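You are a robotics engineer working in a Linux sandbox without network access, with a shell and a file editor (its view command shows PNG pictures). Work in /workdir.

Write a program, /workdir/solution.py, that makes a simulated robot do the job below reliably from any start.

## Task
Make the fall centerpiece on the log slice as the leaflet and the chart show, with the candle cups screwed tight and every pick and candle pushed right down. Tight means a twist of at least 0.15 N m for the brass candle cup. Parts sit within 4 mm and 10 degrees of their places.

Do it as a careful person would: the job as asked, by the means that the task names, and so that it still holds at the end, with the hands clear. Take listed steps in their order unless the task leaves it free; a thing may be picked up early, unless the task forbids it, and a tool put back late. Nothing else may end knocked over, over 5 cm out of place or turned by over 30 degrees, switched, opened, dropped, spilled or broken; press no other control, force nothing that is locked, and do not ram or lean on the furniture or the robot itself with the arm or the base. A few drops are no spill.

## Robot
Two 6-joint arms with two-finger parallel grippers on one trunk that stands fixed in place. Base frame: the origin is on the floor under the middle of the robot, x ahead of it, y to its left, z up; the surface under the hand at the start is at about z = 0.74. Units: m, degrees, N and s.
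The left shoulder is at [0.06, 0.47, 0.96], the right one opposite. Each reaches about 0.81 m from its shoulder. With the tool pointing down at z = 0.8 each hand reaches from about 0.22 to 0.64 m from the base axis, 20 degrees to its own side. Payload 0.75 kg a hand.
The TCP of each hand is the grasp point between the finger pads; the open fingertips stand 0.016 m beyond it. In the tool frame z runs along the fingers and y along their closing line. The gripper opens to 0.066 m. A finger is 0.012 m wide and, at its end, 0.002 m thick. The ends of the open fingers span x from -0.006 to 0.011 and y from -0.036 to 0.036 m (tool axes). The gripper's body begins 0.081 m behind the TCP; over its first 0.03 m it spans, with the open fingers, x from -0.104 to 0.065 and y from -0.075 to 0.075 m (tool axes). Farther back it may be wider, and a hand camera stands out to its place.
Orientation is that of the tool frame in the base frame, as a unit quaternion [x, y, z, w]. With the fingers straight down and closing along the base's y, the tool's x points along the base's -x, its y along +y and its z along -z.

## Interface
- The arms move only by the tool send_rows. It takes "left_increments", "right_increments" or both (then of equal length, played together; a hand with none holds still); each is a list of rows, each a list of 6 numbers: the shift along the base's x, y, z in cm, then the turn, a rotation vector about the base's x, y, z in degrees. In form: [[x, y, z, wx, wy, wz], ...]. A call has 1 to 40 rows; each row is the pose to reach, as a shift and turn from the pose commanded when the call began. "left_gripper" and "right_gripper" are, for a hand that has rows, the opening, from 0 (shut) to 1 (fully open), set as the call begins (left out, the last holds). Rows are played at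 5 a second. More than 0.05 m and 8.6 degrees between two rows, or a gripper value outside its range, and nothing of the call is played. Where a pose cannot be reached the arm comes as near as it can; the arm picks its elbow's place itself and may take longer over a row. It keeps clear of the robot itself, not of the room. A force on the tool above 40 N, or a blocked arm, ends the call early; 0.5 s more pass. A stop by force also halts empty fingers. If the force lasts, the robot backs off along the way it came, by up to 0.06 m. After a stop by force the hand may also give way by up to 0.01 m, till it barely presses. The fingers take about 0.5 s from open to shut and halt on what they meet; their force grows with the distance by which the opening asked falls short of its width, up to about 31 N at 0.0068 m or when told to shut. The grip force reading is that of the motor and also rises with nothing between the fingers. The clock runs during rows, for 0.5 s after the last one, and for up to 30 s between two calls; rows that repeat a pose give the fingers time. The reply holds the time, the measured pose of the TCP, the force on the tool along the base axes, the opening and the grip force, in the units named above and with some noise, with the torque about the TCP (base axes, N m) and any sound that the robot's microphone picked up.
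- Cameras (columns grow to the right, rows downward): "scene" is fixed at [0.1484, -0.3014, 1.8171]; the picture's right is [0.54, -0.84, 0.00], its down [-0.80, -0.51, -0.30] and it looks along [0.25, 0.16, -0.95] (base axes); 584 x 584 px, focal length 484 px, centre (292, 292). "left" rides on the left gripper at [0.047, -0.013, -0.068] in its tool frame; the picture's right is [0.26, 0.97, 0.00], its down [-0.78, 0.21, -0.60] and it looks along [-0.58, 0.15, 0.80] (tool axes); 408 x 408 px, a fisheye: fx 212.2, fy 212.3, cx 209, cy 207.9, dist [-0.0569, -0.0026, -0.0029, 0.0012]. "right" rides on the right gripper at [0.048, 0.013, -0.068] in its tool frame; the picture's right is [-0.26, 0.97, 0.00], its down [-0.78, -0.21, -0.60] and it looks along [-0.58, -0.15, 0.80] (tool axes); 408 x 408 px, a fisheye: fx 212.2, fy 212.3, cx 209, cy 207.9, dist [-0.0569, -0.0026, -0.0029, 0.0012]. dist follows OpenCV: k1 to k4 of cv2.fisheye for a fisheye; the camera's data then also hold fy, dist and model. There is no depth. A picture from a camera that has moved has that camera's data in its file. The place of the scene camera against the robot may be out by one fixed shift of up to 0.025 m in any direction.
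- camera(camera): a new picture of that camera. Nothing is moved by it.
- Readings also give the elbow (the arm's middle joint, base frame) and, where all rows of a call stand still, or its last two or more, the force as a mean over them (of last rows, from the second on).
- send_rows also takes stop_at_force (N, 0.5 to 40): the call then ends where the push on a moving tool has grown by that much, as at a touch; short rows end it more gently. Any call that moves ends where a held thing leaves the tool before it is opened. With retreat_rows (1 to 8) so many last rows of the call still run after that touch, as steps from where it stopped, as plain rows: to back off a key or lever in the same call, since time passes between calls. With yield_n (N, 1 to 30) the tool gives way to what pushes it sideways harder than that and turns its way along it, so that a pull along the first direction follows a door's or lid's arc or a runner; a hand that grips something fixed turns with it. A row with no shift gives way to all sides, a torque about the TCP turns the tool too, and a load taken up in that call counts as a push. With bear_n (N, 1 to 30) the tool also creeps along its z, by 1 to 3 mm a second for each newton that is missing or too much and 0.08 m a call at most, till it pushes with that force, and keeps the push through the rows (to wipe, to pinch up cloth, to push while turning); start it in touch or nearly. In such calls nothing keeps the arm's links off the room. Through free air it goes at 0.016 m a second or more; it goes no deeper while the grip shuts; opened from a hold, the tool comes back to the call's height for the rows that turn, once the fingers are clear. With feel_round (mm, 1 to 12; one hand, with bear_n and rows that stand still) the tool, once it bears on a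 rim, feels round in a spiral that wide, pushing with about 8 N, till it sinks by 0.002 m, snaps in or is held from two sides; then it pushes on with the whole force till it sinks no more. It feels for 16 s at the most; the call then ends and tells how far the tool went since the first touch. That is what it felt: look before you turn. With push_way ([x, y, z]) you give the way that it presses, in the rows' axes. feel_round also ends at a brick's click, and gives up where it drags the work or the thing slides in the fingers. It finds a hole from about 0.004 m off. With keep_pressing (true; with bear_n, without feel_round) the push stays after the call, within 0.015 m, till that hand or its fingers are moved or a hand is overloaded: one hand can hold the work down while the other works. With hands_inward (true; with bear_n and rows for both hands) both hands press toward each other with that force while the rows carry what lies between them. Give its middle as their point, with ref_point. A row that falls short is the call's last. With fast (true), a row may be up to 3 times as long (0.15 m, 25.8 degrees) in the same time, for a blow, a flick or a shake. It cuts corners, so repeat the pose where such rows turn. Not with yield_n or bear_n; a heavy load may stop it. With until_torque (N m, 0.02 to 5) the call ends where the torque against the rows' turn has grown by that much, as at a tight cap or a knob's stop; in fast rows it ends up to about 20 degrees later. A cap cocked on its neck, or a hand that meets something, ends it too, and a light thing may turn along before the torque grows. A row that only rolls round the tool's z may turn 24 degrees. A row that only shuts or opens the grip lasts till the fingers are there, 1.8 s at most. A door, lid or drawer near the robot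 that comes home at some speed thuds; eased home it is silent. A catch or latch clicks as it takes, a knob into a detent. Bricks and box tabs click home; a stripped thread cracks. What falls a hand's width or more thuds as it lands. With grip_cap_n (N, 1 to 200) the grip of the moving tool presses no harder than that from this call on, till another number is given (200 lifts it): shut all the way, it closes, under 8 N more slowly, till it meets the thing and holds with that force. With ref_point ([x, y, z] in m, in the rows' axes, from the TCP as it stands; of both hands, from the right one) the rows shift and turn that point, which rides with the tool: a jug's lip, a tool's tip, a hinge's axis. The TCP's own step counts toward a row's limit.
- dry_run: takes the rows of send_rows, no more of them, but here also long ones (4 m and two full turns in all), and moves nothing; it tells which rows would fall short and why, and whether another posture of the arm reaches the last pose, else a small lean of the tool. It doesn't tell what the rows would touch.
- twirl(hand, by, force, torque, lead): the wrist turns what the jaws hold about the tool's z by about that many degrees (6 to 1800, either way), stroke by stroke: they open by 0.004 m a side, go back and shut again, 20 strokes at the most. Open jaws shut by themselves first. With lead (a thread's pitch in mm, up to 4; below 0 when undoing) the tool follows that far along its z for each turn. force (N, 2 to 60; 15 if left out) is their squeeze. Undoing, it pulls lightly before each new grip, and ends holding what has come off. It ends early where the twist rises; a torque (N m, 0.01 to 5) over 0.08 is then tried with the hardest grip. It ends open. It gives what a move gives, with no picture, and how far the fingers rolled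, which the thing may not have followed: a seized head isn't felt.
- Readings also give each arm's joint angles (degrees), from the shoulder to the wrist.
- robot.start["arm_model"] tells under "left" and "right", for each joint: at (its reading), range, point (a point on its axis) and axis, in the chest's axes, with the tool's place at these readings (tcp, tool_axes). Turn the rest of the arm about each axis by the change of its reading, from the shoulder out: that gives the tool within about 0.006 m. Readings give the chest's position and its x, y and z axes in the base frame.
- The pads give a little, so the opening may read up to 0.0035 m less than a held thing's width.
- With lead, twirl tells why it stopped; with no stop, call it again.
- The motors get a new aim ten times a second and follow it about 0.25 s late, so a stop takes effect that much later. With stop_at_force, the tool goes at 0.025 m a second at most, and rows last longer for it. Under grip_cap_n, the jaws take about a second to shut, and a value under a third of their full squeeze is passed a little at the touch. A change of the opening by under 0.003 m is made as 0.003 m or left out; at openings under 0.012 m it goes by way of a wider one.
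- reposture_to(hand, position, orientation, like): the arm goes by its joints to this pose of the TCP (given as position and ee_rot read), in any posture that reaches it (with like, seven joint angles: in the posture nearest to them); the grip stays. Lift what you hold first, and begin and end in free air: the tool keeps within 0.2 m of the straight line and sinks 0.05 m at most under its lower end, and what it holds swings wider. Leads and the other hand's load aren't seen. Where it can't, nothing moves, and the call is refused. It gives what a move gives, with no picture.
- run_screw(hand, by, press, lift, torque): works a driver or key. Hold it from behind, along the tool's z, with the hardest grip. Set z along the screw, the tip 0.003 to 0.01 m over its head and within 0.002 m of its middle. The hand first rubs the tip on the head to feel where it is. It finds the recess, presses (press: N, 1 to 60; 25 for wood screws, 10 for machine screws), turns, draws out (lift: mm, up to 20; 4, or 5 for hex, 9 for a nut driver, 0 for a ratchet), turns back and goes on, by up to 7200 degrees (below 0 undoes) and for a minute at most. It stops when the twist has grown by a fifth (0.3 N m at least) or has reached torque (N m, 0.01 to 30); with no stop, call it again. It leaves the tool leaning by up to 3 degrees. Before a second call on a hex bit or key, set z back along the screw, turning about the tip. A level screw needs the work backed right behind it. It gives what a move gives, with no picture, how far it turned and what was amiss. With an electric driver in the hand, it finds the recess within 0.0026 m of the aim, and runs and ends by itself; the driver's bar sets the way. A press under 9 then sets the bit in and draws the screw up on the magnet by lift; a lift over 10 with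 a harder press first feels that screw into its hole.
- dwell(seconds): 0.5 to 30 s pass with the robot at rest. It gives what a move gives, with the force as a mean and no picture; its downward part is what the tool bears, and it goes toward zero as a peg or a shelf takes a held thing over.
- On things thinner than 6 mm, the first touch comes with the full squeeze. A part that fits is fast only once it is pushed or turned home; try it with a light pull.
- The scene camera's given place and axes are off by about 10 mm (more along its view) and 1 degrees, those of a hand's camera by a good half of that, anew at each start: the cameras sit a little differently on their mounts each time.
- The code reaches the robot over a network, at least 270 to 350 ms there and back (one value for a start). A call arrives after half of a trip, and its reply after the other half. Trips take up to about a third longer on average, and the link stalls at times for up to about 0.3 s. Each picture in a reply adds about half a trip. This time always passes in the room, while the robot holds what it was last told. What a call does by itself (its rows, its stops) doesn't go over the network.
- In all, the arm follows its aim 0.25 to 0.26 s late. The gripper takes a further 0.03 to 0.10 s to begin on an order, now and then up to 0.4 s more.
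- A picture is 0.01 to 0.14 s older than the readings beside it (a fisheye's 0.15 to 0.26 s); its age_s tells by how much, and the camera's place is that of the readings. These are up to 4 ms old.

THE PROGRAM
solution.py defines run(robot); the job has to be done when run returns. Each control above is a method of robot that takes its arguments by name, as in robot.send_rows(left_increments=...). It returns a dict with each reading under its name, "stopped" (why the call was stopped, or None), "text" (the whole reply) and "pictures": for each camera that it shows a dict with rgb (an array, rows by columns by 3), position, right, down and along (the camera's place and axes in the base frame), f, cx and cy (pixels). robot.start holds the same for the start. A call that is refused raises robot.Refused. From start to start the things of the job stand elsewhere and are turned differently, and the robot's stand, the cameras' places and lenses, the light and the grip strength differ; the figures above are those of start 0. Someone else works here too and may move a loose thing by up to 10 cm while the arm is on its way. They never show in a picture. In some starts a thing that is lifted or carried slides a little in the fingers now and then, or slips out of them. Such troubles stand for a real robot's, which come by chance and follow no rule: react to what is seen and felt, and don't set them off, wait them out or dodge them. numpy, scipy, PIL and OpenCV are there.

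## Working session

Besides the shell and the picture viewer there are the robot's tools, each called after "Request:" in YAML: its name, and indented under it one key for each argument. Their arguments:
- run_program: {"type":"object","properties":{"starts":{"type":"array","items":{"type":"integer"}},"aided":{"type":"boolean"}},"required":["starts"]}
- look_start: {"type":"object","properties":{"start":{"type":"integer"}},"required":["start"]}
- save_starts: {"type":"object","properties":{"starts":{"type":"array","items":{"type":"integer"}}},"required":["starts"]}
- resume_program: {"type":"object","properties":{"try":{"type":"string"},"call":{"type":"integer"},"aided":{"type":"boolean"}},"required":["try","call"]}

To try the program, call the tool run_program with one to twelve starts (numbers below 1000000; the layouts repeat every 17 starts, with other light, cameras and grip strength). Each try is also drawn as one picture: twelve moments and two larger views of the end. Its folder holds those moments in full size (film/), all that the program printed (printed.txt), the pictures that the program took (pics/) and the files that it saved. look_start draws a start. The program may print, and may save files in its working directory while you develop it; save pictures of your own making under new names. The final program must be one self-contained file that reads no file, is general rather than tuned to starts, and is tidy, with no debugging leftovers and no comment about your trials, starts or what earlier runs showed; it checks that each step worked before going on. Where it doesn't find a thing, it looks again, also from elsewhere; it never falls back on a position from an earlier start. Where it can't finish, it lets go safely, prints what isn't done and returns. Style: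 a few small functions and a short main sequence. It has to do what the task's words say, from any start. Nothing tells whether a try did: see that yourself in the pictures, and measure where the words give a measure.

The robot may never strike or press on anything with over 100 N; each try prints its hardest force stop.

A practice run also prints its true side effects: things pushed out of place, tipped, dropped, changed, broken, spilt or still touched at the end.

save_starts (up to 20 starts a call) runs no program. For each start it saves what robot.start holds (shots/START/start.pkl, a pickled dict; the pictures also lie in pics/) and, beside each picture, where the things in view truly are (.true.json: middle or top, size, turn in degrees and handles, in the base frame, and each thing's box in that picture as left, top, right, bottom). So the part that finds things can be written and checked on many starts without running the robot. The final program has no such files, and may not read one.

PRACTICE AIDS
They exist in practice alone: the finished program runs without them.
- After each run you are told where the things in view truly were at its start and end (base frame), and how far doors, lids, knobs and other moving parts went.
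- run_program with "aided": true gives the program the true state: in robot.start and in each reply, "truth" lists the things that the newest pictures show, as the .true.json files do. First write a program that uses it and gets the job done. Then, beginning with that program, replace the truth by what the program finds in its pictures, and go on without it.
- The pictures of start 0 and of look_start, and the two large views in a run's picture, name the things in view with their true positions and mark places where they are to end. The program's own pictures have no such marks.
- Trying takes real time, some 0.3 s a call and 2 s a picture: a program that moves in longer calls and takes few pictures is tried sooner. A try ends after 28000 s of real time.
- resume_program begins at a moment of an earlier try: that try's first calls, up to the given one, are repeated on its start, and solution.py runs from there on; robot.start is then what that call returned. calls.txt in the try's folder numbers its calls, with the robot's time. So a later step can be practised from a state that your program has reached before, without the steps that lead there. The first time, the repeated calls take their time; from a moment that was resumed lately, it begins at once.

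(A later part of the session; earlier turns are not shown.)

Request:
run_program:
  starts: [400,401,402,403,404,405,406,407,408,409,410,411]
  aided: false

```text
start 400: the program ran to its end; ended at 4720 s after 2124 calls; force stops 0; side effects: none; picture: runs/053_start400/film.png
truly, at the start (base frame, m): drilled log slice middle [0.491, -0.022, 0.76], turned -94.0 degrees; green hydrangea pick middle [0.55, -0.248, 0.783], turned -90.0 degrees; orange pumpkin pick middle [0.55, -0.32, 0.782], turned -43.0 degrees; red rose pick middle [0.607, -0.454, 0.753], turned -93.0 degrees; pine cone pick middle [0.477, -0.247, 0.787], turned 51.0 degrees; orange pumpkin pick middle [0.439, -0.405, 0.774], turned -39.0 degrees; white rose pick middle [0.479, -0.321, 0.777], turned 145.0 degrees; white rose pick middle [0.48, 0.198, 0.777], turned -168.0 degrees; orange pumpkin pick middle [0.606, 0.424, 0.774], turned 160.0 degrees; pine cone pick middle [0.551, 0.197, 0.787], turned -74.0 degrees; red rose pick middle [0.4, 0.378, 0.753], turned 57.0 degrees; orange pumpkin pick middle [0.478, 0.27, 0.782], turned 20.0 degrees; green hydrangea pick middle [0.55, 0.27, 0.783], turned 67.0 degrees; little chalk sign middle [0.621, 0.27, 0.782], turned -90.0 degrees; yellow taper candle middle [0.622, -0.32, 0.807], turned -90.0 degrees; yellow taper candle middle [0.622, 0.198, 0.807], turned -90.0 degrees
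truly, at the end (base frame, m): drilled log slice middle [0.49, -0.023, 0.76], turned -94.0 degrees; green hydrangea pick middle [0.603, -0.059, 0.787], turned -34.0 degrees; orange pumpkin pick middle [0.576, -0.107, 0.786], turned -47.0 degrees; red rose pick middle [0.527, -0.138, 0.781], turned -32.0 degrees; pine cone pick middle [0.474, -0.141, 0.791], turned -43.0 degrees; orange pumpkin pick middle [0.422, -0.121, 0.786], turned -133.0 degrees; white rose pick middle [0.384, -0.081, 0.781], turned 53.0 degrees; white rose pick middle [0.394, 0.049, 0.781], turned -150.0 degrees; orange pumpkin pick middle [0.435, 0.084, 0.786], turned 66.0 degrees; pine cone pick middle [0.489, 0.097, 0.791], turned -98.0 degrees; red rose pick middle [0.541, 0.084, 0.781], turned -5.0 degrees; orange pumpkin pick middle [0.587, 0.05, 0.786], turned -71.0 degrees; green hydrangea pick middle [0.608, -0.005, 0.787], turned 85.0 degrees; little chalk sign middle [0.37, -0.015, 0.785], turned -93.0 degrees; yellow taper candle middle [0.467, -0.058, 0.844], turned -3.0 degrees; yellow taper candle middle [0.532, -0.026, 0.844], turned -124.0 degrees
Looking again, as the hydrangea did not stay in its place.
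The centerpiece is done.

start 401: the program ran to its end; ended at 4415 s after 1970 calls; force stops 0; side effects: none; picture: runs/053_start401/film.png
truly, at the start (base frame, m): drilled log slice middle [0.484, -0.074, 0.76], turned -89.0 degrees; green hydrangea pick middle [0.55, -0.298, 0.783], turned -90.0 degrees; orange pumpkin pick middle [0.55, -0.37, 0.782], turned -43.0 degrees; red rose pick middle [0.622, -0.535, 0.753], turned 64.0 degrees; pine cone pick middle [0.43, -0.235, 0.769], turned 124.0 degrees; orange pumpkin pick middle [0.463, -0.475, 0.774], turned -105.0 degrees; white rose pick middle [0.479, -0.371, 0.777], turned 145.0 degrees; white rose pick middle [0.48, 0.148, 0.777], turned -168.0 degrees; orange pumpkin pick middle [0.559, 0.326, 0.774], turned -152.0 degrees; pine cone pick middle [0.551, 0.147, 0.787], turned -74.0 degrees; red rose pick middle [0.476, 0.293, 0.777], turned -27.0 degrees; orange pumpkin pick middle [0.478, 0.22, 0.782], turned 20.0 degrees; green hydrangea pick middle [0.55, 0.22, 0.783], turned 67.0 degrees; little chalk sign middle [0.621, 0.22, 0.782], turned -90.0 degrees; yellow taper candle middle [0.622, -0.37, 0.807], turned -90.0 degrees; yellow taper candle middle [0.622, 0.148, 0.807], turned -90.0 degrees
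truly, at the end (base frame, m): drilled log slice middle [0.48, -0.077, 0.76], turned -88.0 degrees; green hydrangea pick middle [0.597, -0.103, 0.787], turned -9.0 degrees; orange pumpkin pick middle [0.574, -0.152, 0.786], turned -43.0 degrees; red rose pick middle [0.527, -0.186, 0.781], turned -16.0 degrees; pine cone pick middle [0.474, -0.198, 0.791], turned 36.0 degrees; orange pumpkin pick middle [0.422, -0.182, 0.786], turned 165.0 degrees; white rose pick middle [0.381, -0.143, 0.781], turned 158.0 degrees; white rose pick middle [0.377, -0.015, 0.781], turned -92.0 degrees; orange pumpkin pick middle [0.416, 0.024, 0.786], turned -161.0 degrees; pine cone pick middle [0.47, 0.042, 0.791], turned -64.0 degrees; red rose pick middle [0.522, 0.035, 0.781], turned 15.0 degrees; orange pumpkin pick middle [0.57, 0.004, 0.786], turned -83.0 degrees; green hydrangea pick middle [0.595, -0.045, 0.787], turned 150.0 degrees; little chalk sign middle [0.36, -0.081, 0.785], turned -88.0 degrees; yellow taper candle middle [0.46, -0.114, 0.844], turned -170.0 degrees; yellow taper candle middle [0.522, -0.076, 0.844], turned -69.0 degrees
The centerpiece is done.

start 402: the program ran to its end; ended at 4433 s after 1975 calls; force stops 0; side effects: none; picture: runs/053_start402/film.png
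truly, at the start (base frame, m): drilled log slice middle [0.382, -0.08, 0.76], turned -89.0 degrees; green hydrangea pick middle [0.45, -0.298, 0.783], turned -90.0 degrees; orange pumpkin pick middle [0.45, -0.37, 0.782], turned -43.0 degrees; red rose pick middle [0.445, -0.522, 0.753], turned 68.0 degrees; pine cone pick middle [0.377, -0.297, 0.787], turned 51.0 degrees; orange pumpkin pick middle [0.324, -0.459, 0.757], turned 16.0 degrees; white rose pick middle [0.379, -0.371, 0.777], turned 145.0 degrees; white rose pick middle [0.38, 0.148, 0.777], turned -168.0 degrees; orange pumpkin pick middle [0.467, 0.346, 0.774], turned -37.0 degrees; pine cone pick middle [0.451, 0.147, 0.787], turned -74.0 degrees; red rose pick middle [0.284, 0.369, 0.753], turned -5.0 degrees; orange pumpkin pick middle [0.337, 0.236, 0.774], turned -112.0 degrees; green hydrangea pick middle [0.45, 0.22, 0.783], turned 67.0 degrees; little chalk sign middle [0.521, 0.22, 0.782], turned -90.0 degrees; yellow taper candle middle [0.522, -0.37, 0.807], turned -90.0 degrees; yellow taper candle middle [0.522, 0.148, 0.807], turned -90.0 degrees
truly, at the end (base frame, m): drilled log slice middle [0.382, -0.082, 0.76], turned -89.0 degrees; green hydrangea pick middle [0.498, -0.106, 0.787], turned -179.0 degrees; orange pumpkin pick middle [0.475, -0.157, 0.786], turned -121.0 degrees; red rose pick middle [0.429, -0.191, 0.781], turned -9.0 degrees; pine cone pick middle [0.377, -0.201, 0.791], turned -38.0 degrees; orange pumpkin pick middle [0.322, -0.185, 0.786], turned -49.0 degrees; white rose pick middle [0.282, -0.147, 0.781], turned 156.0 degrees; white rose pick middle [0.281, -0.018, 0.781], turned -136.0 degrees; orange pumpkin pick middle [0.32, 0.02, 0.786], turned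 -125.0 degrees; pine cone pick middle [0.371, 0.037, 0.791], turned -143.0 degrees; red rose pick middle [0.427, 0.031, 0.781], turned -67.0 degrees; orange pumpkin pick middle [0.473, -0.002, 0.786], turned 9.0 degrees; green hydrangea pick middle [0.499, -0.052, 0.787], turned 110.0 degrees; little chalk sign middle [0.262, -0.083, 0.785], turned -89.0 degrees; yellow taper candle middle [0.362, -0.118, 0.844], turned -179.0 degrees; yellow taper candle middle [0.424, -0.081, 0.844], turned -88.0 degrees
The centerpiece is done.

start 403: the program ran to its end; ended at 5016 s after 2301 calls; force stops 0; side effects: none; picture: runs/053_start403/film.png
truly, at the start (base frame, m): drilled log slice middle [0.486, -0.033, 0.76], turned -96.0 degrees; green hydrangea pick middle [0.55, -0.248, 0.783], turned -90.0 degrees; orange pumpkin pick middle [0.55, -0.32, 0.782], turned -43.0 degrees; red rose pick middle [0.586, -0.451, 0.753], turned -117.0 degrees; pine cone pick middle [0.477, -0.247, 0.787], turned 51.0 degrees; orange pumpkin pick middle [0.478, -0.392, 0.782], turned 98.0 degrees; white rose pick middle [0.479, -0.321, 0.777], turned 145.0 degrees; white rose pick middle [0.48, 0.198, 0.777], turned -168.0 degrees; orange pumpkin pick middle [0.554, 0.401, 0.774], turned -114.0 degrees; pine cone pick middle [0.551, 0.197, 0.787], turned -74.0 degrees; red rose pick middle [0.459, 0.398, 0.754], turned 156.0 degrees; orange pumpkin pick middle [0.478, 0.27, 0.782], turned 20.0 degrees; green hydrangea pick middle [0.55, 0.27, 0.783], turned 67.0 degrees; little chalk sign middle [0.621, 0.27, 0.782], turned -90.0 degrees; yellow taper candle middle [0.622, -0.32, 0.807], turned -90.0 degrees; yellow taper candle middle [0.622, 0.198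, 0.807], turned -90.0 degrees
truly, at the end (base frame, m): drilled log slice middle [0.484, -0.033, 0.76], turned -96.0 degrees; green hydrangea pick middle [0.596, -0.073, 0.787], turned -35.0 degrees; orange pumpkin pick middle [0.567, -0.121, 0.786], turned -49.0 degrees; red rose pick middle [0.519, -0.15, 0.781], turned 151.0 degrees; pine cone pick middle [0.464, -0.151, 0.791], turned -39.0 degrees; orange pumpkin pick middle [0.412, -0.129, 0.786], turned 1.0 degrees; white rose pick middle [0.378, -0.086, 0.781], turned 147.0 degrees; white rose pick middle [0.392, 0.04, 0.781], turned 171.0 degrees; orange pumpkin pick middle [0.434, 0.075, 0.786], turned 152.0 degrees; pine cone pick middle [0.49, 0.087, 0.791], turned -139.0 degrees; red rose pick middle [0.541, 0.074, 0.781], turned -87.0 degrees; orange pumpkin pick middle [0.583, 0.035, 0.786], turned -77.0 degrees; green hydrangea pick middle [0.602, -0.019, 0.787], turned -103.0 degrees; little chalk sign middle [0.365, -0.02, 0.785], turned -96.0 degrees; yellow taper candle middle [0.46, -0.067, 0.844], turned -81.0 degrees; yellow taper candle middle [0.526, -0.038, 0.844], turned -75.0 degrees
Looking again, as the sign is not where it was.
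The centerpiece is done.

start 404: the program ran to its end; ended at 4832 s after 2198 calls; force stops 0; side effects: none; picture: runs/053_start404/film.png
truly, at the start (base frame, m): drilled log slice middle [0.436, -0.186, 0.76], turned -89.0 degrees; green hydrangea pick middle [0.5, -0.398, 0.783], turned -90.0 degrees; orange pumpkin pick middle [0.5, -0.47, 0.782], turned -43.0 degrees; red rose pick middle [0.512, -0.668, 0.753], turned -135.0 degrees; pine cone pick middle [0.427, -0.397, 0.787], turned 51.0 degrees; orange pumpkin pick middle [0.408, -0.578, 0.774], turned -62.0 degrees; white rose pick middle [0.429, -0.471, 0.777], turned 145.0 degrees; white rose pick middle [0.43, 0.048, 0.777], turned -168.0 degrees; orange pumpkin pick middle [0.548, 0.245, 0.774], turned -20.0 degrees; pine cone pick middle [0.5, 0.047, 0.787], turned -74.0 degrees; red rose pick middle [0.36, 0.27, 0.753], turned -154.0 degrees; orange pumpkin pick middle [0.428, 0.12, 0.782], turned 20.0 degrees; green hydrangea pick middle [0.5, 0.12, 0.783], turned 67.0 degrees; little chalk sign middle [0.571, 0.12, 0.782], turned -90.0 degrees; yellow taper candle middle [0.572, -0.47, 0.807], turned -90.0 degrees; yellow taper candle middle [0.572, 0.048, 0.807], turned -90.0 degrees
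truly, at the end (base frame, m): drilled log slice middle [0.436, -0.186, 0.76], turned -89.0 degrees; green hydrangea pick middle [0.554, -0.213, 0.787], turned -87.0 degrees; orange pumpkin pick middle [0.53, -0.262, 0.786], turned -132.0 degrees; red rose pick middle [0.487, -0.296, 0.781], turned 140.0 degrees; pine cone pick middle [0.431, -0.306, 0.791], turned 104.0 degrees; orange pumpkin pick middle [0.377, -0.291, 0.786], turned -149.0 degrees; white rose pick middle [0.338, -0.253, 0.781], turned 155.0 degrees; white rose pick middle [0.335, -0.125, 0.781], turned -174.0 degrees; orange pumpkin pick middle [0.372, -0.085, 0.786], turned -17.0 degrees; pine cone pick middle [0.426, -0.067, 0.791], turned -67.0 degrees; red rose pick middle [0.48, -0.073, 0.781], turned -67.0 degrees; orange pumpkin pick middle [0.526, -0.106, 0.786], turned -40.0 degrees; green hydrangea pick middle [0.552, -0.156, 0.787], turned -136.0 degrees; little chalk sign middle [0.317, -0.189, 0.785], turned -89.0 degrees; yellow taper candle middle [0.416, -0.223, 0.844], turned -178.0 degrees; yellow taper candle middle [0.479, -0.185, 0.844], turned -141.0 degrees
Looking again, as the pine cone did not stay in its place.
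The centerpiece is done.

start 405: the program ran to its end; ended at 5479 s after 2613 calls; force stops 0; side effects: none; picture: runs/053_start405/film.png
truly, at the start (base frame, m): drilled log slice middle [0.461, -0.077, 0.76], turned -89.0 degrees; green hydrangea pick middle [0.55, -0.298, 0.783], turned -90.0 degrees; orange pumpkin pick middle [0.55, -0.37, 0.782], turned -43.0 degrees; red rose pick middle [0.613, -0.575, 0.753], turned -119.0 degrees; pine cone pick middle [0.477, -0.297, 0.787], turned 51.0 degrees; orange pumpkin pick middle [0.475, -0.493, 0.774], turned -123.0 degrees; white rose pick middle [0.479, -0.371, 0.777], turned 145.0 degrees; white rose pick middle [0.444, 0.152, 0.769], turned -89.0 degrees; orange pumpkin pick middle [0.549, 0.367, 0.774], turned 15.0 degrees; pine cone pick middle [0.551, 0.147, 0.787], turned -74.0 degrees; red rose pick middle [0.363, 0.342, 0.753], turned 53.0 degrees; orange pumpkin pick middle [0.425, 0.22, 0.774], turned 28.0 degrees; green hydrangea pick middle [0.55, 0.22, 0.783], turned 67.0 degrees; little chalk sign middle [0.621, 0.22, 0.782], turned -90.0 degrees; yellow taper candle middle [0.622, -0.37, 0.807], turned -90.0 degrees; yellow taper candle middle [0.622, 0.148, 0.807], turned -90.0 degrees
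truly, at the end (base frame, m): drilled log slice middle [0.458, -0.079, 0.76], turned -89.0 degrees; green hydrangea pick middle [0.576, -0.107, 0.787], turned 141.0 degrees; orange pumpkin pick middle [0.55, -0.156, 0.786], turned -93.0 degrees; red rose pick middle [0.504, -0.19, 0.781], turned 68.0 degrees; pine cone pick middle [0.452, -0.198, 0.791], turned -39.0 degrees; orange pumpkin pick middle [0.397, -0.182, 0.786], turned 148.0 degrees; white rose pick middle [0.359, -0.143, 0.781], turned 146.0 degrees; white rose pick middle [0.358, -0.015, 0.781], turned -177.0 degrees; orange pumpkin pick middle [0.395, 0.023, 0.786], turned -74.0 degrees; pine cone pick middle [0.447, 0.039, 0.791], turned -94.0 degrees; red rose pick middle [0.501, 0.033, 0.781], turned -1.0 degrees; orange pumpkin pick middle [0.548, 0.002, 0.786], turned -99.0 degrees; green hydrangea pick middle [0.576, -0.05, 0.787], turned -151.0 degrees; little chalk sign middle [0.337, -0.08, 0.786], turned -89.0 degrees; yellow taper candle middle [0.437, -0.115, 0.844], turned -166.0 degrees; yellow taper candle middle [0.5, -0.078, 0.844], turned -130.0 degrees
Looking again, as the arm was stopped on its way.
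The centerpiece is done.

start 406: the program ran to its end; ended at 4893 s after 2194 calls; force stops 0; side effects: none; picture: runs/053_start406/film.png
truly, at the start (base frame, m): drilled log slice middle [0.436, -0.062, 0.76], turned -91.0 degrees; green hydrangea pick middle [0.45, -0.298, 0.783], turned -90.0 degrees; orange pumpkin pick middle [0.45, -0.37, 0.782], turned -43.0 degrees; red rose pick middle [0.443, -0.547, 0.753], turned -51.0 degrees; pine cone pick middle [0.347, -0.286, 0.779], turned -109.0 degrees; orange pumpkin pick middle [0.237, -0.497, 0.774], turned -150.0 degrees; white rose pick middle [0.38, -0.371, 0.777], turned 145.0 degrees; white rose pick middle [0.38, 0.148, 0.777], turned -168.0 degrees; orange pumpkin pick middle [0.438, 0.424, 0.762], turned 63.0 degrees; pine cone pick middle [0.45, 0.147, 0.787], turned -74.0 degrees; red rose pick middle [0.334, 0.336, 0.753], turned -5.0 degrees; orange pumpkin pick middle [0.378, 0.22, 0.782], turned 20.0 degrees; green hydrangea pick middle [0.45, 0.22, 0.783], turned 67.0 degrees; little chalk sign middle [0.521, 0.22, 0.782], turned -90.0 degrees; yellow taper candle middle [0.522, -0.37, 0.807], turned -90.0 degrees; yellow taper candle middle [0.522, 0.148, 0.807], turned -90.0 degrees
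truly, at the end (base frame, m): drilled log slice middle [0.434, -0.064, 0.76], turned -92.0 degrees; green hydrangea pick middle [0.549, -0.096, 0.787], turned -2.0 degrees; orange pumpkin pick middle [0.523, -0.146, 0.786], turned -123.0 degrees; red rose pick middle [0.479, -0.175, 0.781], turned -167.0 degrees; pine cone pick middle [0.422, -0.182, 0.791], turned 160.0 degrees; orange pumpkin pick middle [0.369, -0.165, 0.786], turned 69.0 degrees; white rose pick middle [0.33, -0.126, 0.781], turned 51.0 degrees; white rose pick middle [0.335, 0.005, 0.781], turned -140.0 degrees; orange pumpkin pick middle [0.375, 0.041, 0.786], turned 102.0 degrees; pine cone pick middle [0.429, 0.055, 0.791], turned -116.0 degrees; red rose pick middle [0.483, 0.046, 0.781], turned -84.0 degrees; orange pumpkin pick middle [0.528, 0.011, 0.786], turned -100.0 degrees; green hydrangea pick middle [0.553, -0.038, 0.787], turned 100.0 degrees; little chalk sign middle [0.314, -0.06, 0.785], turned -92.0 degrees; yellow taper candle middle [0.412, -0.099, 0.844], turned 179.0 degrees; yellow taper candle middle [0.477, -0.065, 0.844], turned 168.0 degrees
Looking again, as the arm was stopped on its way.
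The centerpiece is done.

start 407: the program ran to its end; ended at 4261 s after 1918 calls; force stops 0; side effects: none; picture: runs/053_start407/film.png
truly, at the start (base frame, m): drilled log slice middle [0.457, -0.07, 0.76], turned -85.0 degrees; green hydrangea pick middle [0.5, -0.298, 0.783], turned -90.0 degrees; orange pumpkin pick middle [0.5, -0.37, 0.782], turned -43.0 degrees; red rose pick middle [0.498, -0.442, 0.777], turned 4.0 degrees; pine cone pick middle [0.427, -0.296, 0.787], turned 51.0 degrees; orange pumpkin pick middle [0.404, -0.483, 0.774], turned 128.0 degrees; white rose pick middle [0.43, -0.371, 0.777], turned 145.0 degrees; white rose pick middle [0.43, 0.148, 0.777], turned -168.0 degrees; orange pumpkin pick middle [0.511, 0.356, 0.757], turned 159.0 degrees; pine cone pick middle [0.5, 0.147, 0.787], turned -74.0 degrees; red rose pick middle [0.401, 0.338, 0.753], turned 90.0 degrees; orange pumpkin pick middle [0.428, 0.22, 0.782], turned 20.0 degrees; green hydrangea pick middle [0.5, 0.22, 0.783], turned 67.0 degrees; little chalk sign middle [0.571, 0.22, 0.782], turned -90.0 degrees; yellow taper candle middle [0.572, -0.37, 0.807], turned -90.0 degrees; yellow taper candle middle [0.572, 0.148, 0.807], turned -90.0 degrees
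truly, at the end (base frame, m): drilled log slice middle [0.453, -0.075, 0.76], turned -86.0 degrees; green hydrangea pick middle [0.573, -0.096, 0.787], turned 72.0 degrees; orange pumpkin pick middle [0.55, -0.146, 0.786], turned -90.0 degrees; red rose pick middle [0.507, -0.179, 0.781], turned -75.0 degrees; pine cone pick middle [0.453, -0.194, 0.791], turned 107.0 degrees; orange pumpkin pick middle [0.4, -0.181, 0.786], turned 42.0 degrees; white rose pick middle [0.358, -0.146, 0.781], turned 139.0 degrees; white rose pick middle [0.349, -0.02, 0.781], turned 106.0 degrees; orange pumpkin pick middle [0.384, 0.023, 0.786], turned 47.0 degrees; pine cone pick middle [0.436, 0.043, 0.791], turned -80.0 degrees; red rose pick middle [0.491, 0.037, 0.781], turned 76.0 degrees; orange pumpkin pick middle [0.538, 0.01, 0.786], turned -78.0 degrees; green hydrangea pick middle [0.568, -0.039, 0.787], turned -117.0 degrees; little chalk sign middle [0.333, -0.084, 0.785], turned -85.0 degrees; yellow taper candle middle [0.435, -0.112, 0.844], turned -176.0 degrees; yellow taper candle middle [0.495, -0.072, 0.844], turned -47.0 degrees
The centerpiece is done.

start 408: the program ran to its end; ended at 4589 s after 2050 calls; force stops 0; side effects: none; picture: runs/053_start408/film.png
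truly, at the start (base frame, m): drilled log slice middle [0.369, -0.123, 0.76], turned -94.0 degrees; green hydrangea pick middle [0.4, -0.348, 0.783], turned -90.0 degrees; orange pumpkin pick middle [0.4, -0.42, 0.782], turned -43.0 degrees; red rose pick middle [0.398, -0.492, 0.777], turned 4.0 degrees; pine cone pick middle [0.327, -0.346, 0.787], turned 51.0 degrees; orange pumpkin pick middle [0.287, -0.5, 0.774], turned 1.0 degrees; white rose pick middle [0.33, -0.421, 0.777], turned 145.0 degrees; white rose pick middle [0.33, 0.098, 0.777], turned -168.0 degrees; orange pumpkin pick middle [0.508, 0.307, 0.774], turned 43.0 degrees; pine cone pick middle [0.4, 0.097, 0.787], turned -74.0 degrees; red rose pick middle [0.241, 0.294, 0.753], turned 104.0 degrees; orange pumpkin pick middle [0.328, 0.17, 0.782], turned 20.0 degrees; green hydrangea pick middle [0.4, 0.17, 0.783], turned 67.0 degrees; little chalk sign middle [0.471, 0.17, 0.782], turned -90.0 degrees; yellow taper candle middle [0.472, -0.42, 0.807], turned -90.0 degrees; yellow taper candle middle [0.472, 0.098, 0.807], turned -90.0 degrees
truly, at the end (base frame, m): drilled log slice middle [0.368, -0.122, 0.76], turned -94.0 degrees; green hydrangea pick middle [0.481, -0.159, 0.787], turned 177.0 degrees; orange pumpkin pick middle [0.452, -0.206, 0.786], turned -137.0 degrees; red rose pick middle [0.404, -0.236, 0.781], turned -59.0 degrees; pine cone pick middle [0.349, -0.24, 0.791], turned -22.0 degrees; orange pumpkin pick middle [0.298, -0.22, 0.786], turned -94.0 degrees; white rose pick middle [0.264, -0.178, 0.781], turned 170.0 degrees; white rose pick middle [0.272, -0.054, 0.781], turned 95.0 degrees; orange pumpkin pick middle [0.314, -0.015, 0.786], turned -50.0 degrees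; pine cone pick middle [0.367, -0.001, 0.791], turned -148.0 degrees; red rose pick middle [0.425, -0.015, 0.781], turned 138.0 degrees; orange pumpkin pick middle [0.465, -0.051, 0.786], turned -74.0 degrees; green hydrangea pick middle [0.487, -0.104, 0.787], turned -96.0 degrees; little chalk sign middle [0.249, -0.114, 0.785], turned -95.0 degrees; yellow taper candle middle [0.344, -0.157, 0.844], turned 176.0 degrees; yellow taper candle middle [0.41, -0.125, 0.844], turned 165.0 degrees
Looking again, as the red rose is not where it was.
The centerpiece is done.

start 409: the program ran to its end; ended at 3508 s after 1759 calls; force stops 0; side effects: none; picture: runs/053_start409/film.png
truly, at the start (base frame, m): drilled log slice middle [0.487, -0.07, 0.76], turned -89.0 degrees; green hydrangea pick middle [0.55, -0.298, 0.783], turned -90.0 degrees; orange pumpkin pick middle [0.55, -0.37, 0.782], turned -43.0 degrees; red rose pick middle [0.592, -0.502, 0.753], turned -51.0 degrees; pine cone pick middle [0.346, -0.206, 0.762], turned 40.0 degrees; orange pumpkin pick middle [0.431, -0.479, 0.774], turned -178.0 degrees; white rose pick middle [0.479, -0.371, 0.777], turned 145.0 degrees; white rose pick middle [0.48, 0.148, 0.777], turned -168.0 degrees; orange pumpkin pick middle [0.54, 0.335, 0.774], turned -86.0 degrees; pine cone pick middle [0.551, 0.147, 0.787], turned -74.0 degrees; red rose pick middle [0.335, 0.288, 0.753], turned 139.0 degrees; orange pumpkin pick middle [0.478, 0.22, 0.782], turned 20.0 degrees; green hydrangea pick middle [0.55, 0.22, 0.783], turned 67.0 degrees; little chalk sign middle [0.621, 0.22, 0.782], turned -90.0 degrees; yellow taper candle middle [0.622, -0.37, 0.807], turned -90.0 degrees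; yellow taper candle middle [0.622, 0.148, 0.807], turned -90.0 degrees
truly, at the end (base frame, m): drilled log slice middle [0.48, -0.074, 0.76], turned -90.0 degrees; green hydrangea pick middle [0.55, -0.298, 0.783], turned -90.0 degrees; orange pumpkin pick middle [0.55, -0.37, 0.782], turned -43.0 degrees; red rose pick middle [0.592, -0.502, 0.753], turned -51.0 degrees; pine cone pick middle [0.346, -0.206, 0.762], turned 40.0 degrees; orange pumpkin pick middle [0.431, -0.479, 0.774], turned -178.0 degrees; white rose pick middle [0.479, -0.371, 0.777], turned 145.0 degrees; white rose pick middle [0.48, 0.148, 0.777], turned -168.0 degrees; orange pumpkin pick middle [0.54, 0.335, 0.774], turned -86.0 degrees; pine cone pick middle [0.551, 0.147, 0.787], turned -74.0 degrees; red rose pick middle [0.335, 0.288, 0.753], turned 139.0 degrees; orange pumpkin pick middle [0.478, 0.22, 0.782], turned 20.0 degrees; green hydrangea pick middle [0.55, 0.22, 0.783], turned 67.0 degrees; little chalk sign middle [0.351, 0.374, 0.743], turned 91.0 degrees; yellow taper candle middle [0.622, -0.37, 0.807], turned -90.0 degrees; yellow taper candle middle [0.622, 0.148, 0.807], turned -90.0 degrees
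Looking again, as the sign does not go into its place.
Looking again, as a sign is not to be seen.
Looking again, as a sign is not to be seen.
Looking again, as a sign is not to be seen.
Looking again, as a sign is not to be seen.
Looking again, as a sign is not to be seen.
Looking again, as a sign is not to be seen.
Looking again, as a sign is not to be seen.
Looking again, as a sign is not to be seen.
Looking again, as a sign is not to be seen.
Stopped, as a sign could not be put in its place.
Not done: sign, pumpkin, pumpkin, pumpkin, pumpkin, red rose, red rose, white rose, white rose, hydrangea, hydrangea, pine cone, pine cone, candle, candle, candle.

start 410: the program ran to its end; ended at 4884 s after 2161 calls; force stops 0; side effects: none; picture: runs/053_start410/film.png
truly, at the start (base frame, m): drilled log slice middle [0.342, -0.114, 0.76], turned -84.0 degrees; green hydrangea pick middle [0.4, -0.348, 0.783], turned -90.0 degrees; orange pumpkin pick middle [0.4, -0.42, 0.782], turned -43.0 degrees; red rose pick middle [0.4, -0.569, 0.753], turned 159.0 degrees; pine cone pick middle [0.327, -0.346, 0.787], turned 51.0 degrees; orange pumpkin pick middle [0.25, -0.521, 0.757], turned -108.0 degrees; white rose pick middle [0.33, -0.421, 0.777], turned 145.0 degrees; white rose pick middle [0.33, 0.098, 0.777], turned -168.0 degrees; orange pumpkin pick middle [0.418, 0.319, 0.774], turned -148.0 degrees; pine cone pick middle [0.4, 0.097, 0.787], turned -74.0 degrees; red rose pick middle [0.23, 0.249, 0.753], turned 91.0 degrees; orange pumpkin pick middle [0.328, 0.17, 0.782], turned 20.0 degrees; green hydrangea pick middle [0.4, 0.17, 0.783], turned 67.0 degrees; little chalk sign middle [0.471, 0.17, 0.782], turned -90.0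 degrees; yellow taper candle middle [0.472, -0.42, 0.807], turned -90.0 degrees; yellow taper candle middle [0.472, 0.098, 0.807], turned -90.0 degrees
truly, at the end (base frame, m): drilled log slice middle [0.342, -0.115, 0.76], turned -84.0 degrees; green hydrangea pick middle [0.462, -0.128, 0.787], turned -172.0 degrees; orange pumpkin pick middle [0.442, -0.182, 0.786], turned -127.0 degrees; red rose pick middle [0.399, -0.222, 0.781], turned 51.0 degrees; pine cone pick middle [0.345, -0.236, 0.791], turned 56.0 degrees; orange pumpkin pick middle [0.291, -0.224, 0.786], turned -174.0 degrees; white rose pick middle [0.249, -0.19, 0.781], turned 141.0 degrees; white rose pick middle [0.235, -0.063, 0.781], turned -159.0 degrees; orange pumpkin pick middle [0.267, -0.019, 0.786], turned 128.0 degrees; pine cone pick middle [0.319, 0.003, 0.791], turned -97.0 degrees; red rose pick middle [0.375, -0.002, 0.781], turned 109.0 degrees; orange pumpkin pick middle [0.425, -0.027, 0.786], turned 86.0 degrees; green hydrangea pick middle [0.454, -0.076, 0.787], turned 95.0 degrees; little chalk sign middle [0.222, -0.129, 0.785], turned -84.0 degrees; yellow taper candle middle [0.325, -0.153, 0.844], turned -174.0 degrees; yellow taper candle middle [0.384, -0.111, 0.844], turned 157.0 degrees
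The centerpiece is done.

start 411: the program ran to its end; ended at 4285 s after 1916 calls; force stops 0; side effects: none; picture: runs/053_start411/film.png
truly, at the start (base frame, m): drilled log slice middle [0.375, -0.057, 0.76], turned -90.0 degrees; green hydrangea pick middle [0.45, -0.298, 0.783], turned -90.0 degrees; orange pumpkin pick middle [0.45, -0.37, 0.782], turned -43.0 degrees; red rose pick middle [0.448, -0.442, 0.777], turned 4.0 degrees; pine cone pick middle [0.377, -0.297, 0.787], turned 51.0 degrees; orange pumpkin pick middle [0.375, -0.473, 0.774], turned 161.0 degrees; white rose pick middle [0.379, -0.371, 0.777], turned 145.0 degrees; white rose pick middle [0.38, 0.148, 0.777], turned -168.0 degrees; orange pumpkin pick middle [0.45, 0.292, 0.782], turned -121.0 degrees; pine cone pick middle [0.451, 0.147, 0.787], turned -74.0 degrees; red rose pick middle [0.313, 0.332, 0.753], turned -69.0 degrees; orange pumpkin pick middle [0.378, 0.22, 0.782], turned 20.0 degrees; green hydrangea pick middle [0.45, 0.22, 0.783], turned 67.0 degrees; little chalk sign middle [0.521, 0.22, 0.782], turned -90.0 degrees; yellow taper candle middle [0.522, -0.37, 0.807], turned -90.0 degrees; yellow taper candle middle [0.522, 0.148, 0.807], turned -90.0 degrees
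truly, at the end (base frame, m): drilled log slice middle [0.374, -0.054, 0.76], turned -90.0 degrees; green hydrangea pick middle [0.491, -0.083, 0.787], turned -68.0 degrees; orange pumpkin pick middle [0.465, -0.133, 0.786], turned -133.0 degrees; red rose pick middle [0.42, -0.165, 0.781], turned -82.0 degrees; pine cone pick middle [0.365, -0.174, 0.791], turned 81.0 degrees; orange pumpkin pick middle [0.311, -0.157, 0.786], turned 70.0 degrees; white rose pick middle [0.273, -0.118, 0.781], turned 155.0 degrees; white rose pick middle [0.275, 0.012, 0.781], turned 163.0 degrees; orange pumpkin pick middle [0.313, 0.05, 0.786], turned 158.0 degrees; pine cone pick middle [0.368, 0.064, 0.791], turned -129.0 degrees; red rose pick middle [0.424, 0.057, 0.781], turned -158.0 degrees; orange pumpkin pick middle [0.466, 0.021, 0.786], turned 80.0 degrees; green hydrangea pick middle [0.491, -0.028, 0.787], turned -111.0 degrees; little chalk sign middle [0.253, -0.054, 0.786], turned -90.0 degrees; yellow taper candle middle [0.353, -0.09, 0.844], turned -166.0 degrees; yellow taper candle middle [0.416, -0.055, 0.844], turned -70.0 degrees
The centerpiece is done.
```

```bash
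cd /workdir; awk '/^plan sign/{p=1} p' runs/053_start409/notes.txt | grep -v "stem" | cut -c1-190 | head -75
```

```text
plan sign left  [ inf 19.5]
  there: likeness 0.95 change [-5.3  1.6  0.4]
  at part p [621.7 213.6 802.7] tilt 24.7 F [-1.7  0.6  0.6] Tq [0.02, 0.02, 0.01] w 0.0659 0.1 
  gripped p [621.6 213.6 802.5] tilt 24.6 F [-2.2  0.6  1. ] Tq [-0.05, -0.11, -0.05] w 0.057 32.3 
  lifted p [620.3 213.9 837.7] tilt 23.7 F [ 1.2 -0.7 -1.5] Tq [0.03, 0.01, 0.02] w 0.057 32.9 
  pre [-4.3  0.  13.2] [-0.418  0.     0.909]
   slack 0.5 mm
  hold: likeness 0.87 centre [-3.1  0.4 11.2] tip [-15.9  -0.3  52.7] axis [-0.295 -0.017  0.955]
  cost 7.6 least 2.1
  holes [0 1 2 3 4 7 8 9] [-1.   0.  -5.3]
  poke [ 1.1  0.1 -7.4] p [360.6 -74.2 819.4] tilt 16.6 F [0.  1.7 8.1] Tq [0.18, 0.03, 0.09] w 0.057 33.1 
  pushed [ 1.   0.  -8.1] p [360.4 -74.2 818.8] tilt 16.7 F [-1.9  2.7 12.5] Tq [0.36, 0.11, 0.19] w 0.057 33.0 
   slack 0.4 mm
  hold: likeness 0.88 centre [-2.7  0.9 11.5] tip [-14.7  -0.3  53.3] axis [-0.275 -0.028  0.961]
  cost 7.2 least 2.1
  holes [0 1 2 3 4 7 8 9] [-0.1  0.4  0. ]
  poke [ 1.3 -0.4 -7.9] p [360.3 -73.3 819.1] tilt 16.0 F [ 1.1 -2.5  5.2] Tq [0.19, -0.03, 0.07] w 0.057 33.0 
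  pushed [ 1.7 -0.5 -8.4] p [360.7 -73.2 818.6] tilt 16.2 F [-1.   1.3 13.7] Tq [0.44, 0.12, 0.17] w 0.057 32.9 
   slack 0.4 mm
  hold: likeness 0.87 centre [-2.7  0.9 11.1] tip [-13.9  -0.8  53.1] axis [-0.258 -0.04   0.965]
  cost 7.0 least 2.1
  holes [0 1 2 3 4 7 8 9] [ 0.1  0.1 -0.6]
  poke [ 1.4 -0.1 -7.2] p [361.1 -73.4 819.4] tilt 14.8 F [ 2.9 -4.7  6.3] Tq [0.02, -0.05, 0.09] w 0.057 33.4 
  pushed [ 1.2 -0.1 -8. ] p [360.9 -73.3 818.7] tilt 14.8 F [ 1.8 -2.   9.4] Tq [0.15, 0.02, 0.2] w 0.057 33.4 
   slack 0.2 mm
  hold: likeness 0.85 centre [-4.   1.  10.2] tip [-11.9  -0.6  52.9] axis [-0.182 -0.037  0.983]
  cost 8.0 least 2.1
  holes [0 1 2 3 4 7 8] [ 0.  -0.3  0.3]
  poke [ 0.7  0.2 -5.6] p [360.1 -73.8 820.5] tilt 12.7 F [-0.3  6.   5.3] Tq [0.27, -0.05, -0.24] w 0.057 33.0 
  poke [-0.9 -2.7  2.3] p [358.6 -76.3 828.3] tilt 12.9 F [ 3.6 -5.2  6.4] Tq [0.01, 0.0, 0.0] w 0.057 33.5 
  poke [ 0.7 -1.5  1.6] p [359.5 -75.6 827.7] tilt 13.3 F [-3.9  7.1  6.1] Tq [0.28, 0.24, -0.01] w 0.057 33.2 
  poke [ 0.2  0.2 -8.6] p [359.1 -74.1 817.5] tilt 13.2 F [ 0.6 -4.7  5.4] Tq [0.13, 0.1, -0.08] w 0.057 33.1 
  pushed [  1.5  -0.  -10.1] p [359.9 -74.5 816. ] tilt 13.7 F [-0.5 -0.3 12. ] Tq [0.4, 0.12, -0.18] w 0.057 32.9 
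   slack 0.2 mm
  hold: likeness 0.84 centre [-4.5  1.1  9.8] tip [-10.6  -0.8  52.8] axis [-0.139 -0.045  0.989]
  cost 8.4 least 2.1
  holes [0 1 2 3 4 7 8 9] [-0.6  0.5 -3. ]
  poke [ 0.5 -0.   3.1] p [359.7 -73.  828.7] tilt 11.5 F [ 1.8 -4.3  6.7] Tq [0.15, 0.08, 0.0] w 0.057 32.5 
  poke [ 0.6 -0.2  3.3] p [359.9 -73.1 828.9] tilt 11.5 F [ 1.7 -4.   5.7] Tq [0.09, 0.1, -0.02] w 0.057 32.8 
  poke [-0.6 -2.4  3.3] p [358.9 -74.8 828.9] tilt 11.6 F [-1.2 -0.1  6.7] Tq [0.15, 0.15, -0.05] w 0.057 33.2 
  poke [ 2.7  0.1 -7.4] p [361.9 -72.7 818.3] tilt 11.6 F [ 0.8 -0.6 10.8] Tq [0.38, 0.13, -0.13] w 0.057 32.9 
  pushed [ 2.7  0.1 -7.4] p [361.9 -72.7 818.3] tilt 11.6 F [ 0.8 -0.6 10.8] Tq [0.38, 0.13, -0.13] w 0.057 32.9 
   slack 0.2 mm
  hold: likeness 0.85 centre [-4.8  0.9  9.4] tip [-10.7  -0.6  52.5] axis [-0.134 -0.034  0.99 ]
  cost 8.7 least 2.1
  holes [0 1 2 3 7 8] [ 0.4 -0.1  0.9]
  poke [-0.1 -1.3  3.2] p [359.8 -75.1 828.7] tilt 10.9 F [ 2.7 -3.1  7.3] Tq [0.16, 0.03, -0.03] w 0.057 32.7 
  poke [ 1.5  0.1 -8.3] p [361.1 -74.  817.1] tilt 11.1 F [ 1.  -1.5 10. ] Tq [0.19, -0.05, -0.19] w 0.057 33.5 
  pushed [ 1.5  0.1 -8.3] p [361.1 -74.  817.1] tilt 11.1 F [ 1.  -1.5 10. ] Tq [0.19, -0.05, -0.19] w 0.057 33.5 
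TROUBLE the sign does not go into its place
set down False 0.7931089334180238 0.7931089334180238 [0.3883 0.3706 0.7935] [-0.1338  0.0337 -0.9904]
  down p [388.6 370.3 794.9] tilt 7.7 F [-0.2  0.2  6. ] Tq [-0.02, 0.03, 0.0] w 0.057 33.0 
  log 12 [0.752  0.1047]
  holes [0 1 2 3 4 5 6 7] [ 0.8  0.2 -0.5]
survey can*:81(521,-78,795)t0 can*:80(457,-43,795)t0 can*:72(455,-115,795)t0 pum:98(483,214,786)t0 pum:97(547,-377,785)t0 hyd:96(546,-304,795)t0 pum:96(547,329,775)t0 hyd:96(553,214,793)t0 p
SNAP 1230 t=2565 cpu=52
TROUBLE a sign is not to be seen
  log 13 [ 0.606 -0.44 ]
  holes [ 0  1  2  3  4  5  6  7  8  9 10 11 12] [ 0.3 -0.2  2.1]
survey can*:81(521,-78,795)t0 can*:80(457,-43,795)t0 can*:72(456,-116,795)t0 pum:97(483,214,785)t0 pum:97(547,-377,785)t0 hyd:97(546,-304,796)t0 pum:96(547,329,776)t0 hyd:96(553,215,794)t0 p
SNAP 1296 t=2681 cpu=64
TROUBLE a sign is not to be seen
  log 13 [-0.027   0.1674]
  holes [ 0  1  2  3  4  5  6  7  8  9 10 11 12] [-0.2  0.3 -1.7]
survey can*:81(521,-78,795)t0 can*:80(457,-43,795)t0 can*:72(455,-115,795)t0 hyd:97(546,-304,794)t0 pum:97(483,214,786)t0 pum:97(547,-377,784)t0 hyd:96(553,214,794)t0 pum:96(547,328,775)t0 p
SNAP 1362 t=2797 cpu=76
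TROUBLE a sign is not to be seen
  log 11 [-0.1096 -0.5969]
  holes [ 0  1  2  3  4  5  6  7  8 12] [-0.2 -0.6 -1. ]
survey can*:81(521,-79,795)t0 can*:80(457,-43,795)t0 can*:72(455,-116,795)t0 pum:98(483,214,786)t0 pum:97(547,-377,784)t0 hyd:97(546,-304,795)t0 pum:96(547,329,776)t0 hyd:96(553,215,793)t0 p
SNAP 1428 t=2912 cpu=88
TROUBLE a sign is not to be seen
  log 13 [0.8543 0.2039]
  holes [ 0  1  2  3  4  5  6  7  8  9 10 11 12] [0.6 0.6 2.2]
survey can*:81(521,-78,795)t0 can*:80(458,-43,795)t0 can*:72(456,-115,795)t0 pum:98(483,214,785)t0 pum:97(547,-377,785)t0 pum:97(547,328,776)t0 hyd:96(553,215,795)t0 hyd:96(546,-304,796)t0 p
```

```bash
cd /workdir; for s in 400 404 405 406; do echo "== $s"; grep -B7 -A1 TROUBLE runs/053_start$s/notes.txt | cut -c1-260; done
```

```text
== 400
   slack 0.4 mm
  hold: likeness 0.85 centre [-0.2  0.7  1.3] tip [30.9  1.9 36.5] axis [0.661 0.025 0.75 ]
  cost 21.9 least 15.7
  holes [12] [ 0.3  0.  -0. ]
  poke [ -0.6   0.7 -11.6] p [603.8  -4.5 808.1] tilt 41.1 F [-2.9  2.2  2.6] Tq [0.05, 0.02, -0.05] w 0.0255 12.1 
  pushed [  1.2  -0.2 -17.1] p [605.7  -5.  802.6] tilt 41.3 F [ 2.1 -0.5 10. ] Tq [0.01, 0.02, -0.01] w 0.0252 13.2 
   stem 0.33
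TROUBLE the hydrangea did not stay in its place
  log 3 [57.7959 83.5434]
== 404
   slack 3.0 mm
  hold: likeness 0.96 centre [ 3.9 -1.6  0.8] tip [21.9  7.7 45.4] axis [0.367 0.189 0.911]
  cost 3.2 least 2.8
  holes [9] [ 0.1  0.6 -0.2]
  poke [  1.6   1.2 -11.8] p [426.5 -61.1 811. ] tilt 24.5 F [2.  0.2 2.1] Tq [0.03, -0.06, -0.03] w 0.0401 25.7 
  pushed [  3.1  -0.8 -18. ] p [427.5 -62.6 804.8] tilt 25.1 F [ 4.8 -5.2 10.1] Tq [0.36, 0.0, -0.06] w 0.0401 26.0 
   stem 0.25
TROUBLE the pine cone did not stay in its place
  log 4 [ 26.3205 284.5565]
== 405
plan red rose right  [13.4  inf 25.4 31.7 38.9]
  there: likeness 0.94 change [-0.1 -0.3  0. ]
  at part p [ 622.4 -577.4  759.2] tilt 14.1 F [-0.9  0.3  1.2] Tq [0.06, 0.04, -0.03] w 0.066 0.2 
  gripped p [ 622.1 -577.7  758.5] tilt 14.1 F [0.3 0.3 3.7] Tq [0.01, 0.05, -0.04] w 0.0428 6.6 
  lifted p [ 621.5 -578.   793.1] tilt 13.8 F [ 2.5  0.4 -1.6] Tq [-0.02, -0.04, 0.06] w 0.0337 4.6 
  pre [ 0.3 -0.3  1.8] [ 0.963 -0.004  0.268]
   [1185 stopped: stopped in row 7 (right hand): the held thing left the tool; the commanded pose is now the measured one]
TROUBLE the arm was stopped on its way
set down False 1.8119321713051815e-05 0.31041420784414975 [ 0.3622 -0.5539  0.7641] [-0.  0. -1.]
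== 406
plan pumpkin right  [1.7 inf]
  there: likeness 0.96 change [1.1 0.2 0.2]
  at part p [ 238.3 -495.5  781.5] tilt 6.5 F [ 0.3 -0.1  0.8] Tq [0.06, 0.03, 0.02] w 0.06 0.1 
  gripped p [ 237.2 -495.4  780.8] tilt 6.8 F [1.7 0.2 1.8] Tq [-0.01, 0.0, 0.0] w 0.0394 22.8 
  lifted p [ 237.6 -495.9  825.6] tilt 6.0 F [-0.6  0.1 -2.8] Tq [0.01, -0.02, 0.0] w 0.0394 22.6 
  pre [-1.   0.4  2.6] [-0.113 -0.001  0.994]
   [1049 stopped: stopped in row 10 (right hand): the held thing left the tool; the commanded pose is now the measured one]
TROUBLE the arm was stopped on its way
set down False 8.499971124140174 9.648131351329553 [ 0.3441 -0.5376  0.7675] [ 0.504   0.496  -0.7071]
```

```bash
cd /workdir; grep -B1 "^plan sign" runs/053_start409/notes.txt; for r in runs/053_start4* runs/049_start* runs/040_start*; do awk -v r=$r '/^plan sign/{p=1} /DONE sign/{p=0} p&&/hold:|cost|pushed/{printf "%s", (n++?"":r" "); if(/hold:/){sub(/.*axis/,"");printf "%s",$0} else if(/cost/){printf " c%s/%s",$2,$4} else {sub(/ p \[.*tilt/," t"); sub(/w 0.*/,""); printf "%s |",$0}} END{print ""}' $r/notes.txt | cut -c1-230; done
```

```text
SNAP 769 t=1637 cpu=34
plan sign left  [ inf 19.5]
runs/053_start400  [-0.095 -0.003  0.995] c0.5/0.7  pushed [  0.3  -0.8 -18.3] t 5.5 F [-1.   2.3 11. ] Tq [0.16, 0.13, 0.0]  |
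runs/053_start401  [ 0.394 -0.008  0.919] c8.6/2.1  pushed [  0.1  -1.1 -12.6] t 23.1 F [-3.   3.5 11.5] Tq [0.4, 0.14, 0.06]  | [ 0.39  -0.009  0.921] c8.8/2.1  pushed [  0.8  -1.2 -16.6] t 23.0 F [-3.4  6.1 11.2] Tq [0.45, 0.22,
runs/053_start402  [-0.079 -0.004  0.997] c0.7/0.7  pushed [  0.7  -0.6 -17.7] t 4.9 F [ 0.3  2.7 12.1] Tq [0.15, 0.01, -0.06]  |
runs/053_start403  [ 0.242 -0.034  0.97 ] c1.4/0.7  pushed [  0.2  -0.2 -14.3] t 14.5 F [-5.1  5.  10. ] Tq [0.16, 0.11, 0.14]  |
runs/053_start404  [-0.211  0.037  0.977] cinf/8.3 [ 0.651 -0.012  0.759] c8.4/8.3  pushed [  0.3  -0.7 -18.4] t 40.7 F [-2.8  3.6 11.7] Tq [0.22, 0.2, 0.05]  |
runs/053_start405  [-0.265  0.017  0.964] c1.5/1.5  pushed [ -0.2  -1.6 -16.4] t 15.2 F [ 1.3 -7.1  9.9] Tq [-0.09, 0.04, 0.01]  |
runs/053_start406  [-0.111 -0.006  0.994] c0.6/0.7  pushed [  0.3   2.4 -16.5] t 5.2 F [0.6 0.6 9.7] Tq [0.11, 0.09, 0.01]  |
runs/053_start407  [-0.26   0.004  0.965] c1.7/2.1  pushed [  0.6  -1.2 -17.5] t 14.9 F [-1.7  4.7 11.2] Tq [0.2, 0.1, -0.02]  |
runs/053_start408  [-0.273  0.023  0.962] c1.6/1.4  pushed [  0.1  -0.9 -18.7] t 15.9 F [-0.7  0.7 10.9] Tq [0.17, 0.16, 0.01]  |
runs/053_start409  [-0.295 -0.017  0.955] c7.6/2.1  pushed [ 1.   0.  -8.1] t 16.7 F [-1.9  2.7 12.5] Tq [0.36, 0.11, 0.19]  | [-0.275 -0.028  0.961] c7.2/2.1  pushed [ 1.7 -0.5 -8.4] t 16.2 F [-1.   1.3 13.7] Tq [0.44, 0.12, 0.17
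runs/053_start410  [ 0.032 -0.013  0.999] cinf/1.7 [ 0.246 -0.011  0.969] c2.0/1.7  pushed [ -0.5  -2.5 -19.4] t 15.5 F [ 1.   3.8 10.1] Tq [0.14, -0.04, -0.02]  |
runs/053_start411  [-0.133  0.024  0.991] c0.8/0.0  pushed [  0.7  -2.1 -18.3] t 8.7 F [-0.2  2.6 12.3] Tq [0.21, 0.05, -0.04]  |

runs/049_start172  [0.039 0.008 0.999] cinf/1.9 [ 0.231 -0.02   0.973] c2.5/1.9 [ 0.187 -0.01   0.982] c4.4/1.9  pushed [ -0.4  -1.8 -18.3] t 11.1 F [ 1.3 -2.3  9.7] Tq [0.27, 0.04, 0.0]  |
runs/049_start173  [-0.099 -0.005  0.995] c0.6/0.0  pushed [  0.3  -0.6 -18. ] t 5.7 F [-1.1  1.6 12.9] Tq [0.2, 0.05, 0.01]  |
runs/049_start179  [-0.252  0.01   0.968] c1.5/0.7  pushed [  0.7  -2.2 -18.8] t 14.6 F [-1.1  2.5 12.4] Tq [0.06, 0.18, -0.05]  |
runs/049_start180  [-0.331 -0.047  0.943] c5.7/2.1  pushed [  0.3  -0.6 -18.6] t 19.7 F [-2.1  2.8  9.8] Tq [0.36, 0.11, -0.09]  |
runs/049_start182  [-0.263  0.013  0.965] c1.5/0.7  pushed [  1.   -1.7 -18.4] t 15.6 F [-2.1  5.2 11.1] Tq [0.2, 0.13, -0.02]  |
runs/049_start186  [-0.249  0.009  0.968] c2.2/2.1  pushed [  0.8  -1.8 -16.2] t 15.0 F [-1.9  4.8  9.3] Tq [0.15, 0.09, -0.04]  |
runs/049_start311  [ 0.003 -0.002  1.   ] c0.0/0.0  pushed [  0.7  -0.7 -18. ] t 0.8 F [-1.3  3.1 10.4] Tq [0.15, 0.11, -0.01]  |
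runs/049_start331  [-0.274  0.017  0.961] c2.4/2.1  pushed [  1.   -1.6 -18.3] t 16.1 F [-1.2  3.6 12.8] Tq [0.23, 0.16, -0.03]  |
runs/049_start341  [ 0.34  -0.027  0.94 ] c9.5/2.1 [0.577 0.008 0.816] c5.5/2.1  pushed [  1.7  -0.4 -18.6] t 35.8 F [-3.9  5.1 13.4] Tq [0.41, 0.21, -0.13]  |
runs/049_start343  [ 0.011 -0.015  1.   ] c0.1/0.0  pushed [ -0.1   0.5 -18.7] t 0.7 F [-2.6  7.3  9.8] Tq [0.26, 0.04, 0.06]  |
runs/049_start351  [-0.1   -0.007  0.995] c0.6/0.7  pushed [  0.5  -1.4 -18.7] t 5.8 F [-0.3  1.3 12.7] Tq [0.17, 0.06, -0.03]  |
runs/040_start122  [-0.089  0.002  0.996] c0.8/0.0  pushed [  0.4  -1.3 -18. ] t 5.6 F [-0.8  3.7 13.6] Tq [0.03, 0.04, -0.05]  |
runs/040_start125  [-0.105  0.02   0.994] c0.6/0.0  pushed [  0.5   0.8 -18.9] t 6.1 F [-1.7  4.4 11. ] Tq [0.42, 0.09, -0.05]  |
runs/040_start126  [-0.148  0.041  0.988] c0.9/0.0  pushed [  0.5   1.  -16.9] t 8.8 F [-1.1  4.   9.4] Tq [0.14, 0.05, -0.07]  |
runs/040_start127  [-0.267  0.011  0.964] c2.6/2.1  pushed [  0.3  -0.8 -18.5] t 15.1 F [-4.3  8.1 10.6] Tq [0.16, 0.14, 0.01]  |
runs/040_start128  [-0.097  0.012  0.995] c0.6/0.7  pushed [  0.3   0.3 -17.8] t 5.1 F [-3.5  5.7 10.9] Tq [0.0, 0.07, 0.0]  |
runs/040_start131  [-0.258  0.024  0.966] c1.9/0.7  pushed [  0.3  -0.7 -17.6] t 14.4 F [-2.4  5.6 10.1] Tq [0.08, 0.07, -0.05]  |
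runs/040_start132  [-0.199  0.044  0.979] cinf/8.3 [ 0.652 -0.011  0.758] c8.3/8.3  pushed [-0.2  0.4 -5.7] t 41.4 F [-4.5 11.3  9.2] Tq [0.26, 0.15, 0.09]  | [ 0.742 -0.017  0.67 ] c12.1/8.3 [ 0.786 -0.03   0.618] c15.8/8.3  push
runs/040_start133  [-0.38   0.004  0.925] c2.2/1.4  pushed [  0.6  -1.2 -18.6] t 22.8 F [-2.2  3.5 10. ] Tq [0.12, 0.16, 0.01]  |
runs/040_start134  [-0.087  0.01   0.996] c0.5/0.7  pushed [  1.3  -0.8 -17.7] t 4.8 F [-2.4  5.6 10.5] Tq [0.15, 0.14, -0.01]  |
runs/040_start146  [-0.328  0.012  0.945] c2.1/2.1  pushed [  1.3   1.7 -14.6] t 18.6 F [-2.  -1.   9.9] Tq [-0.03, 0.18, 0.08]  |
```

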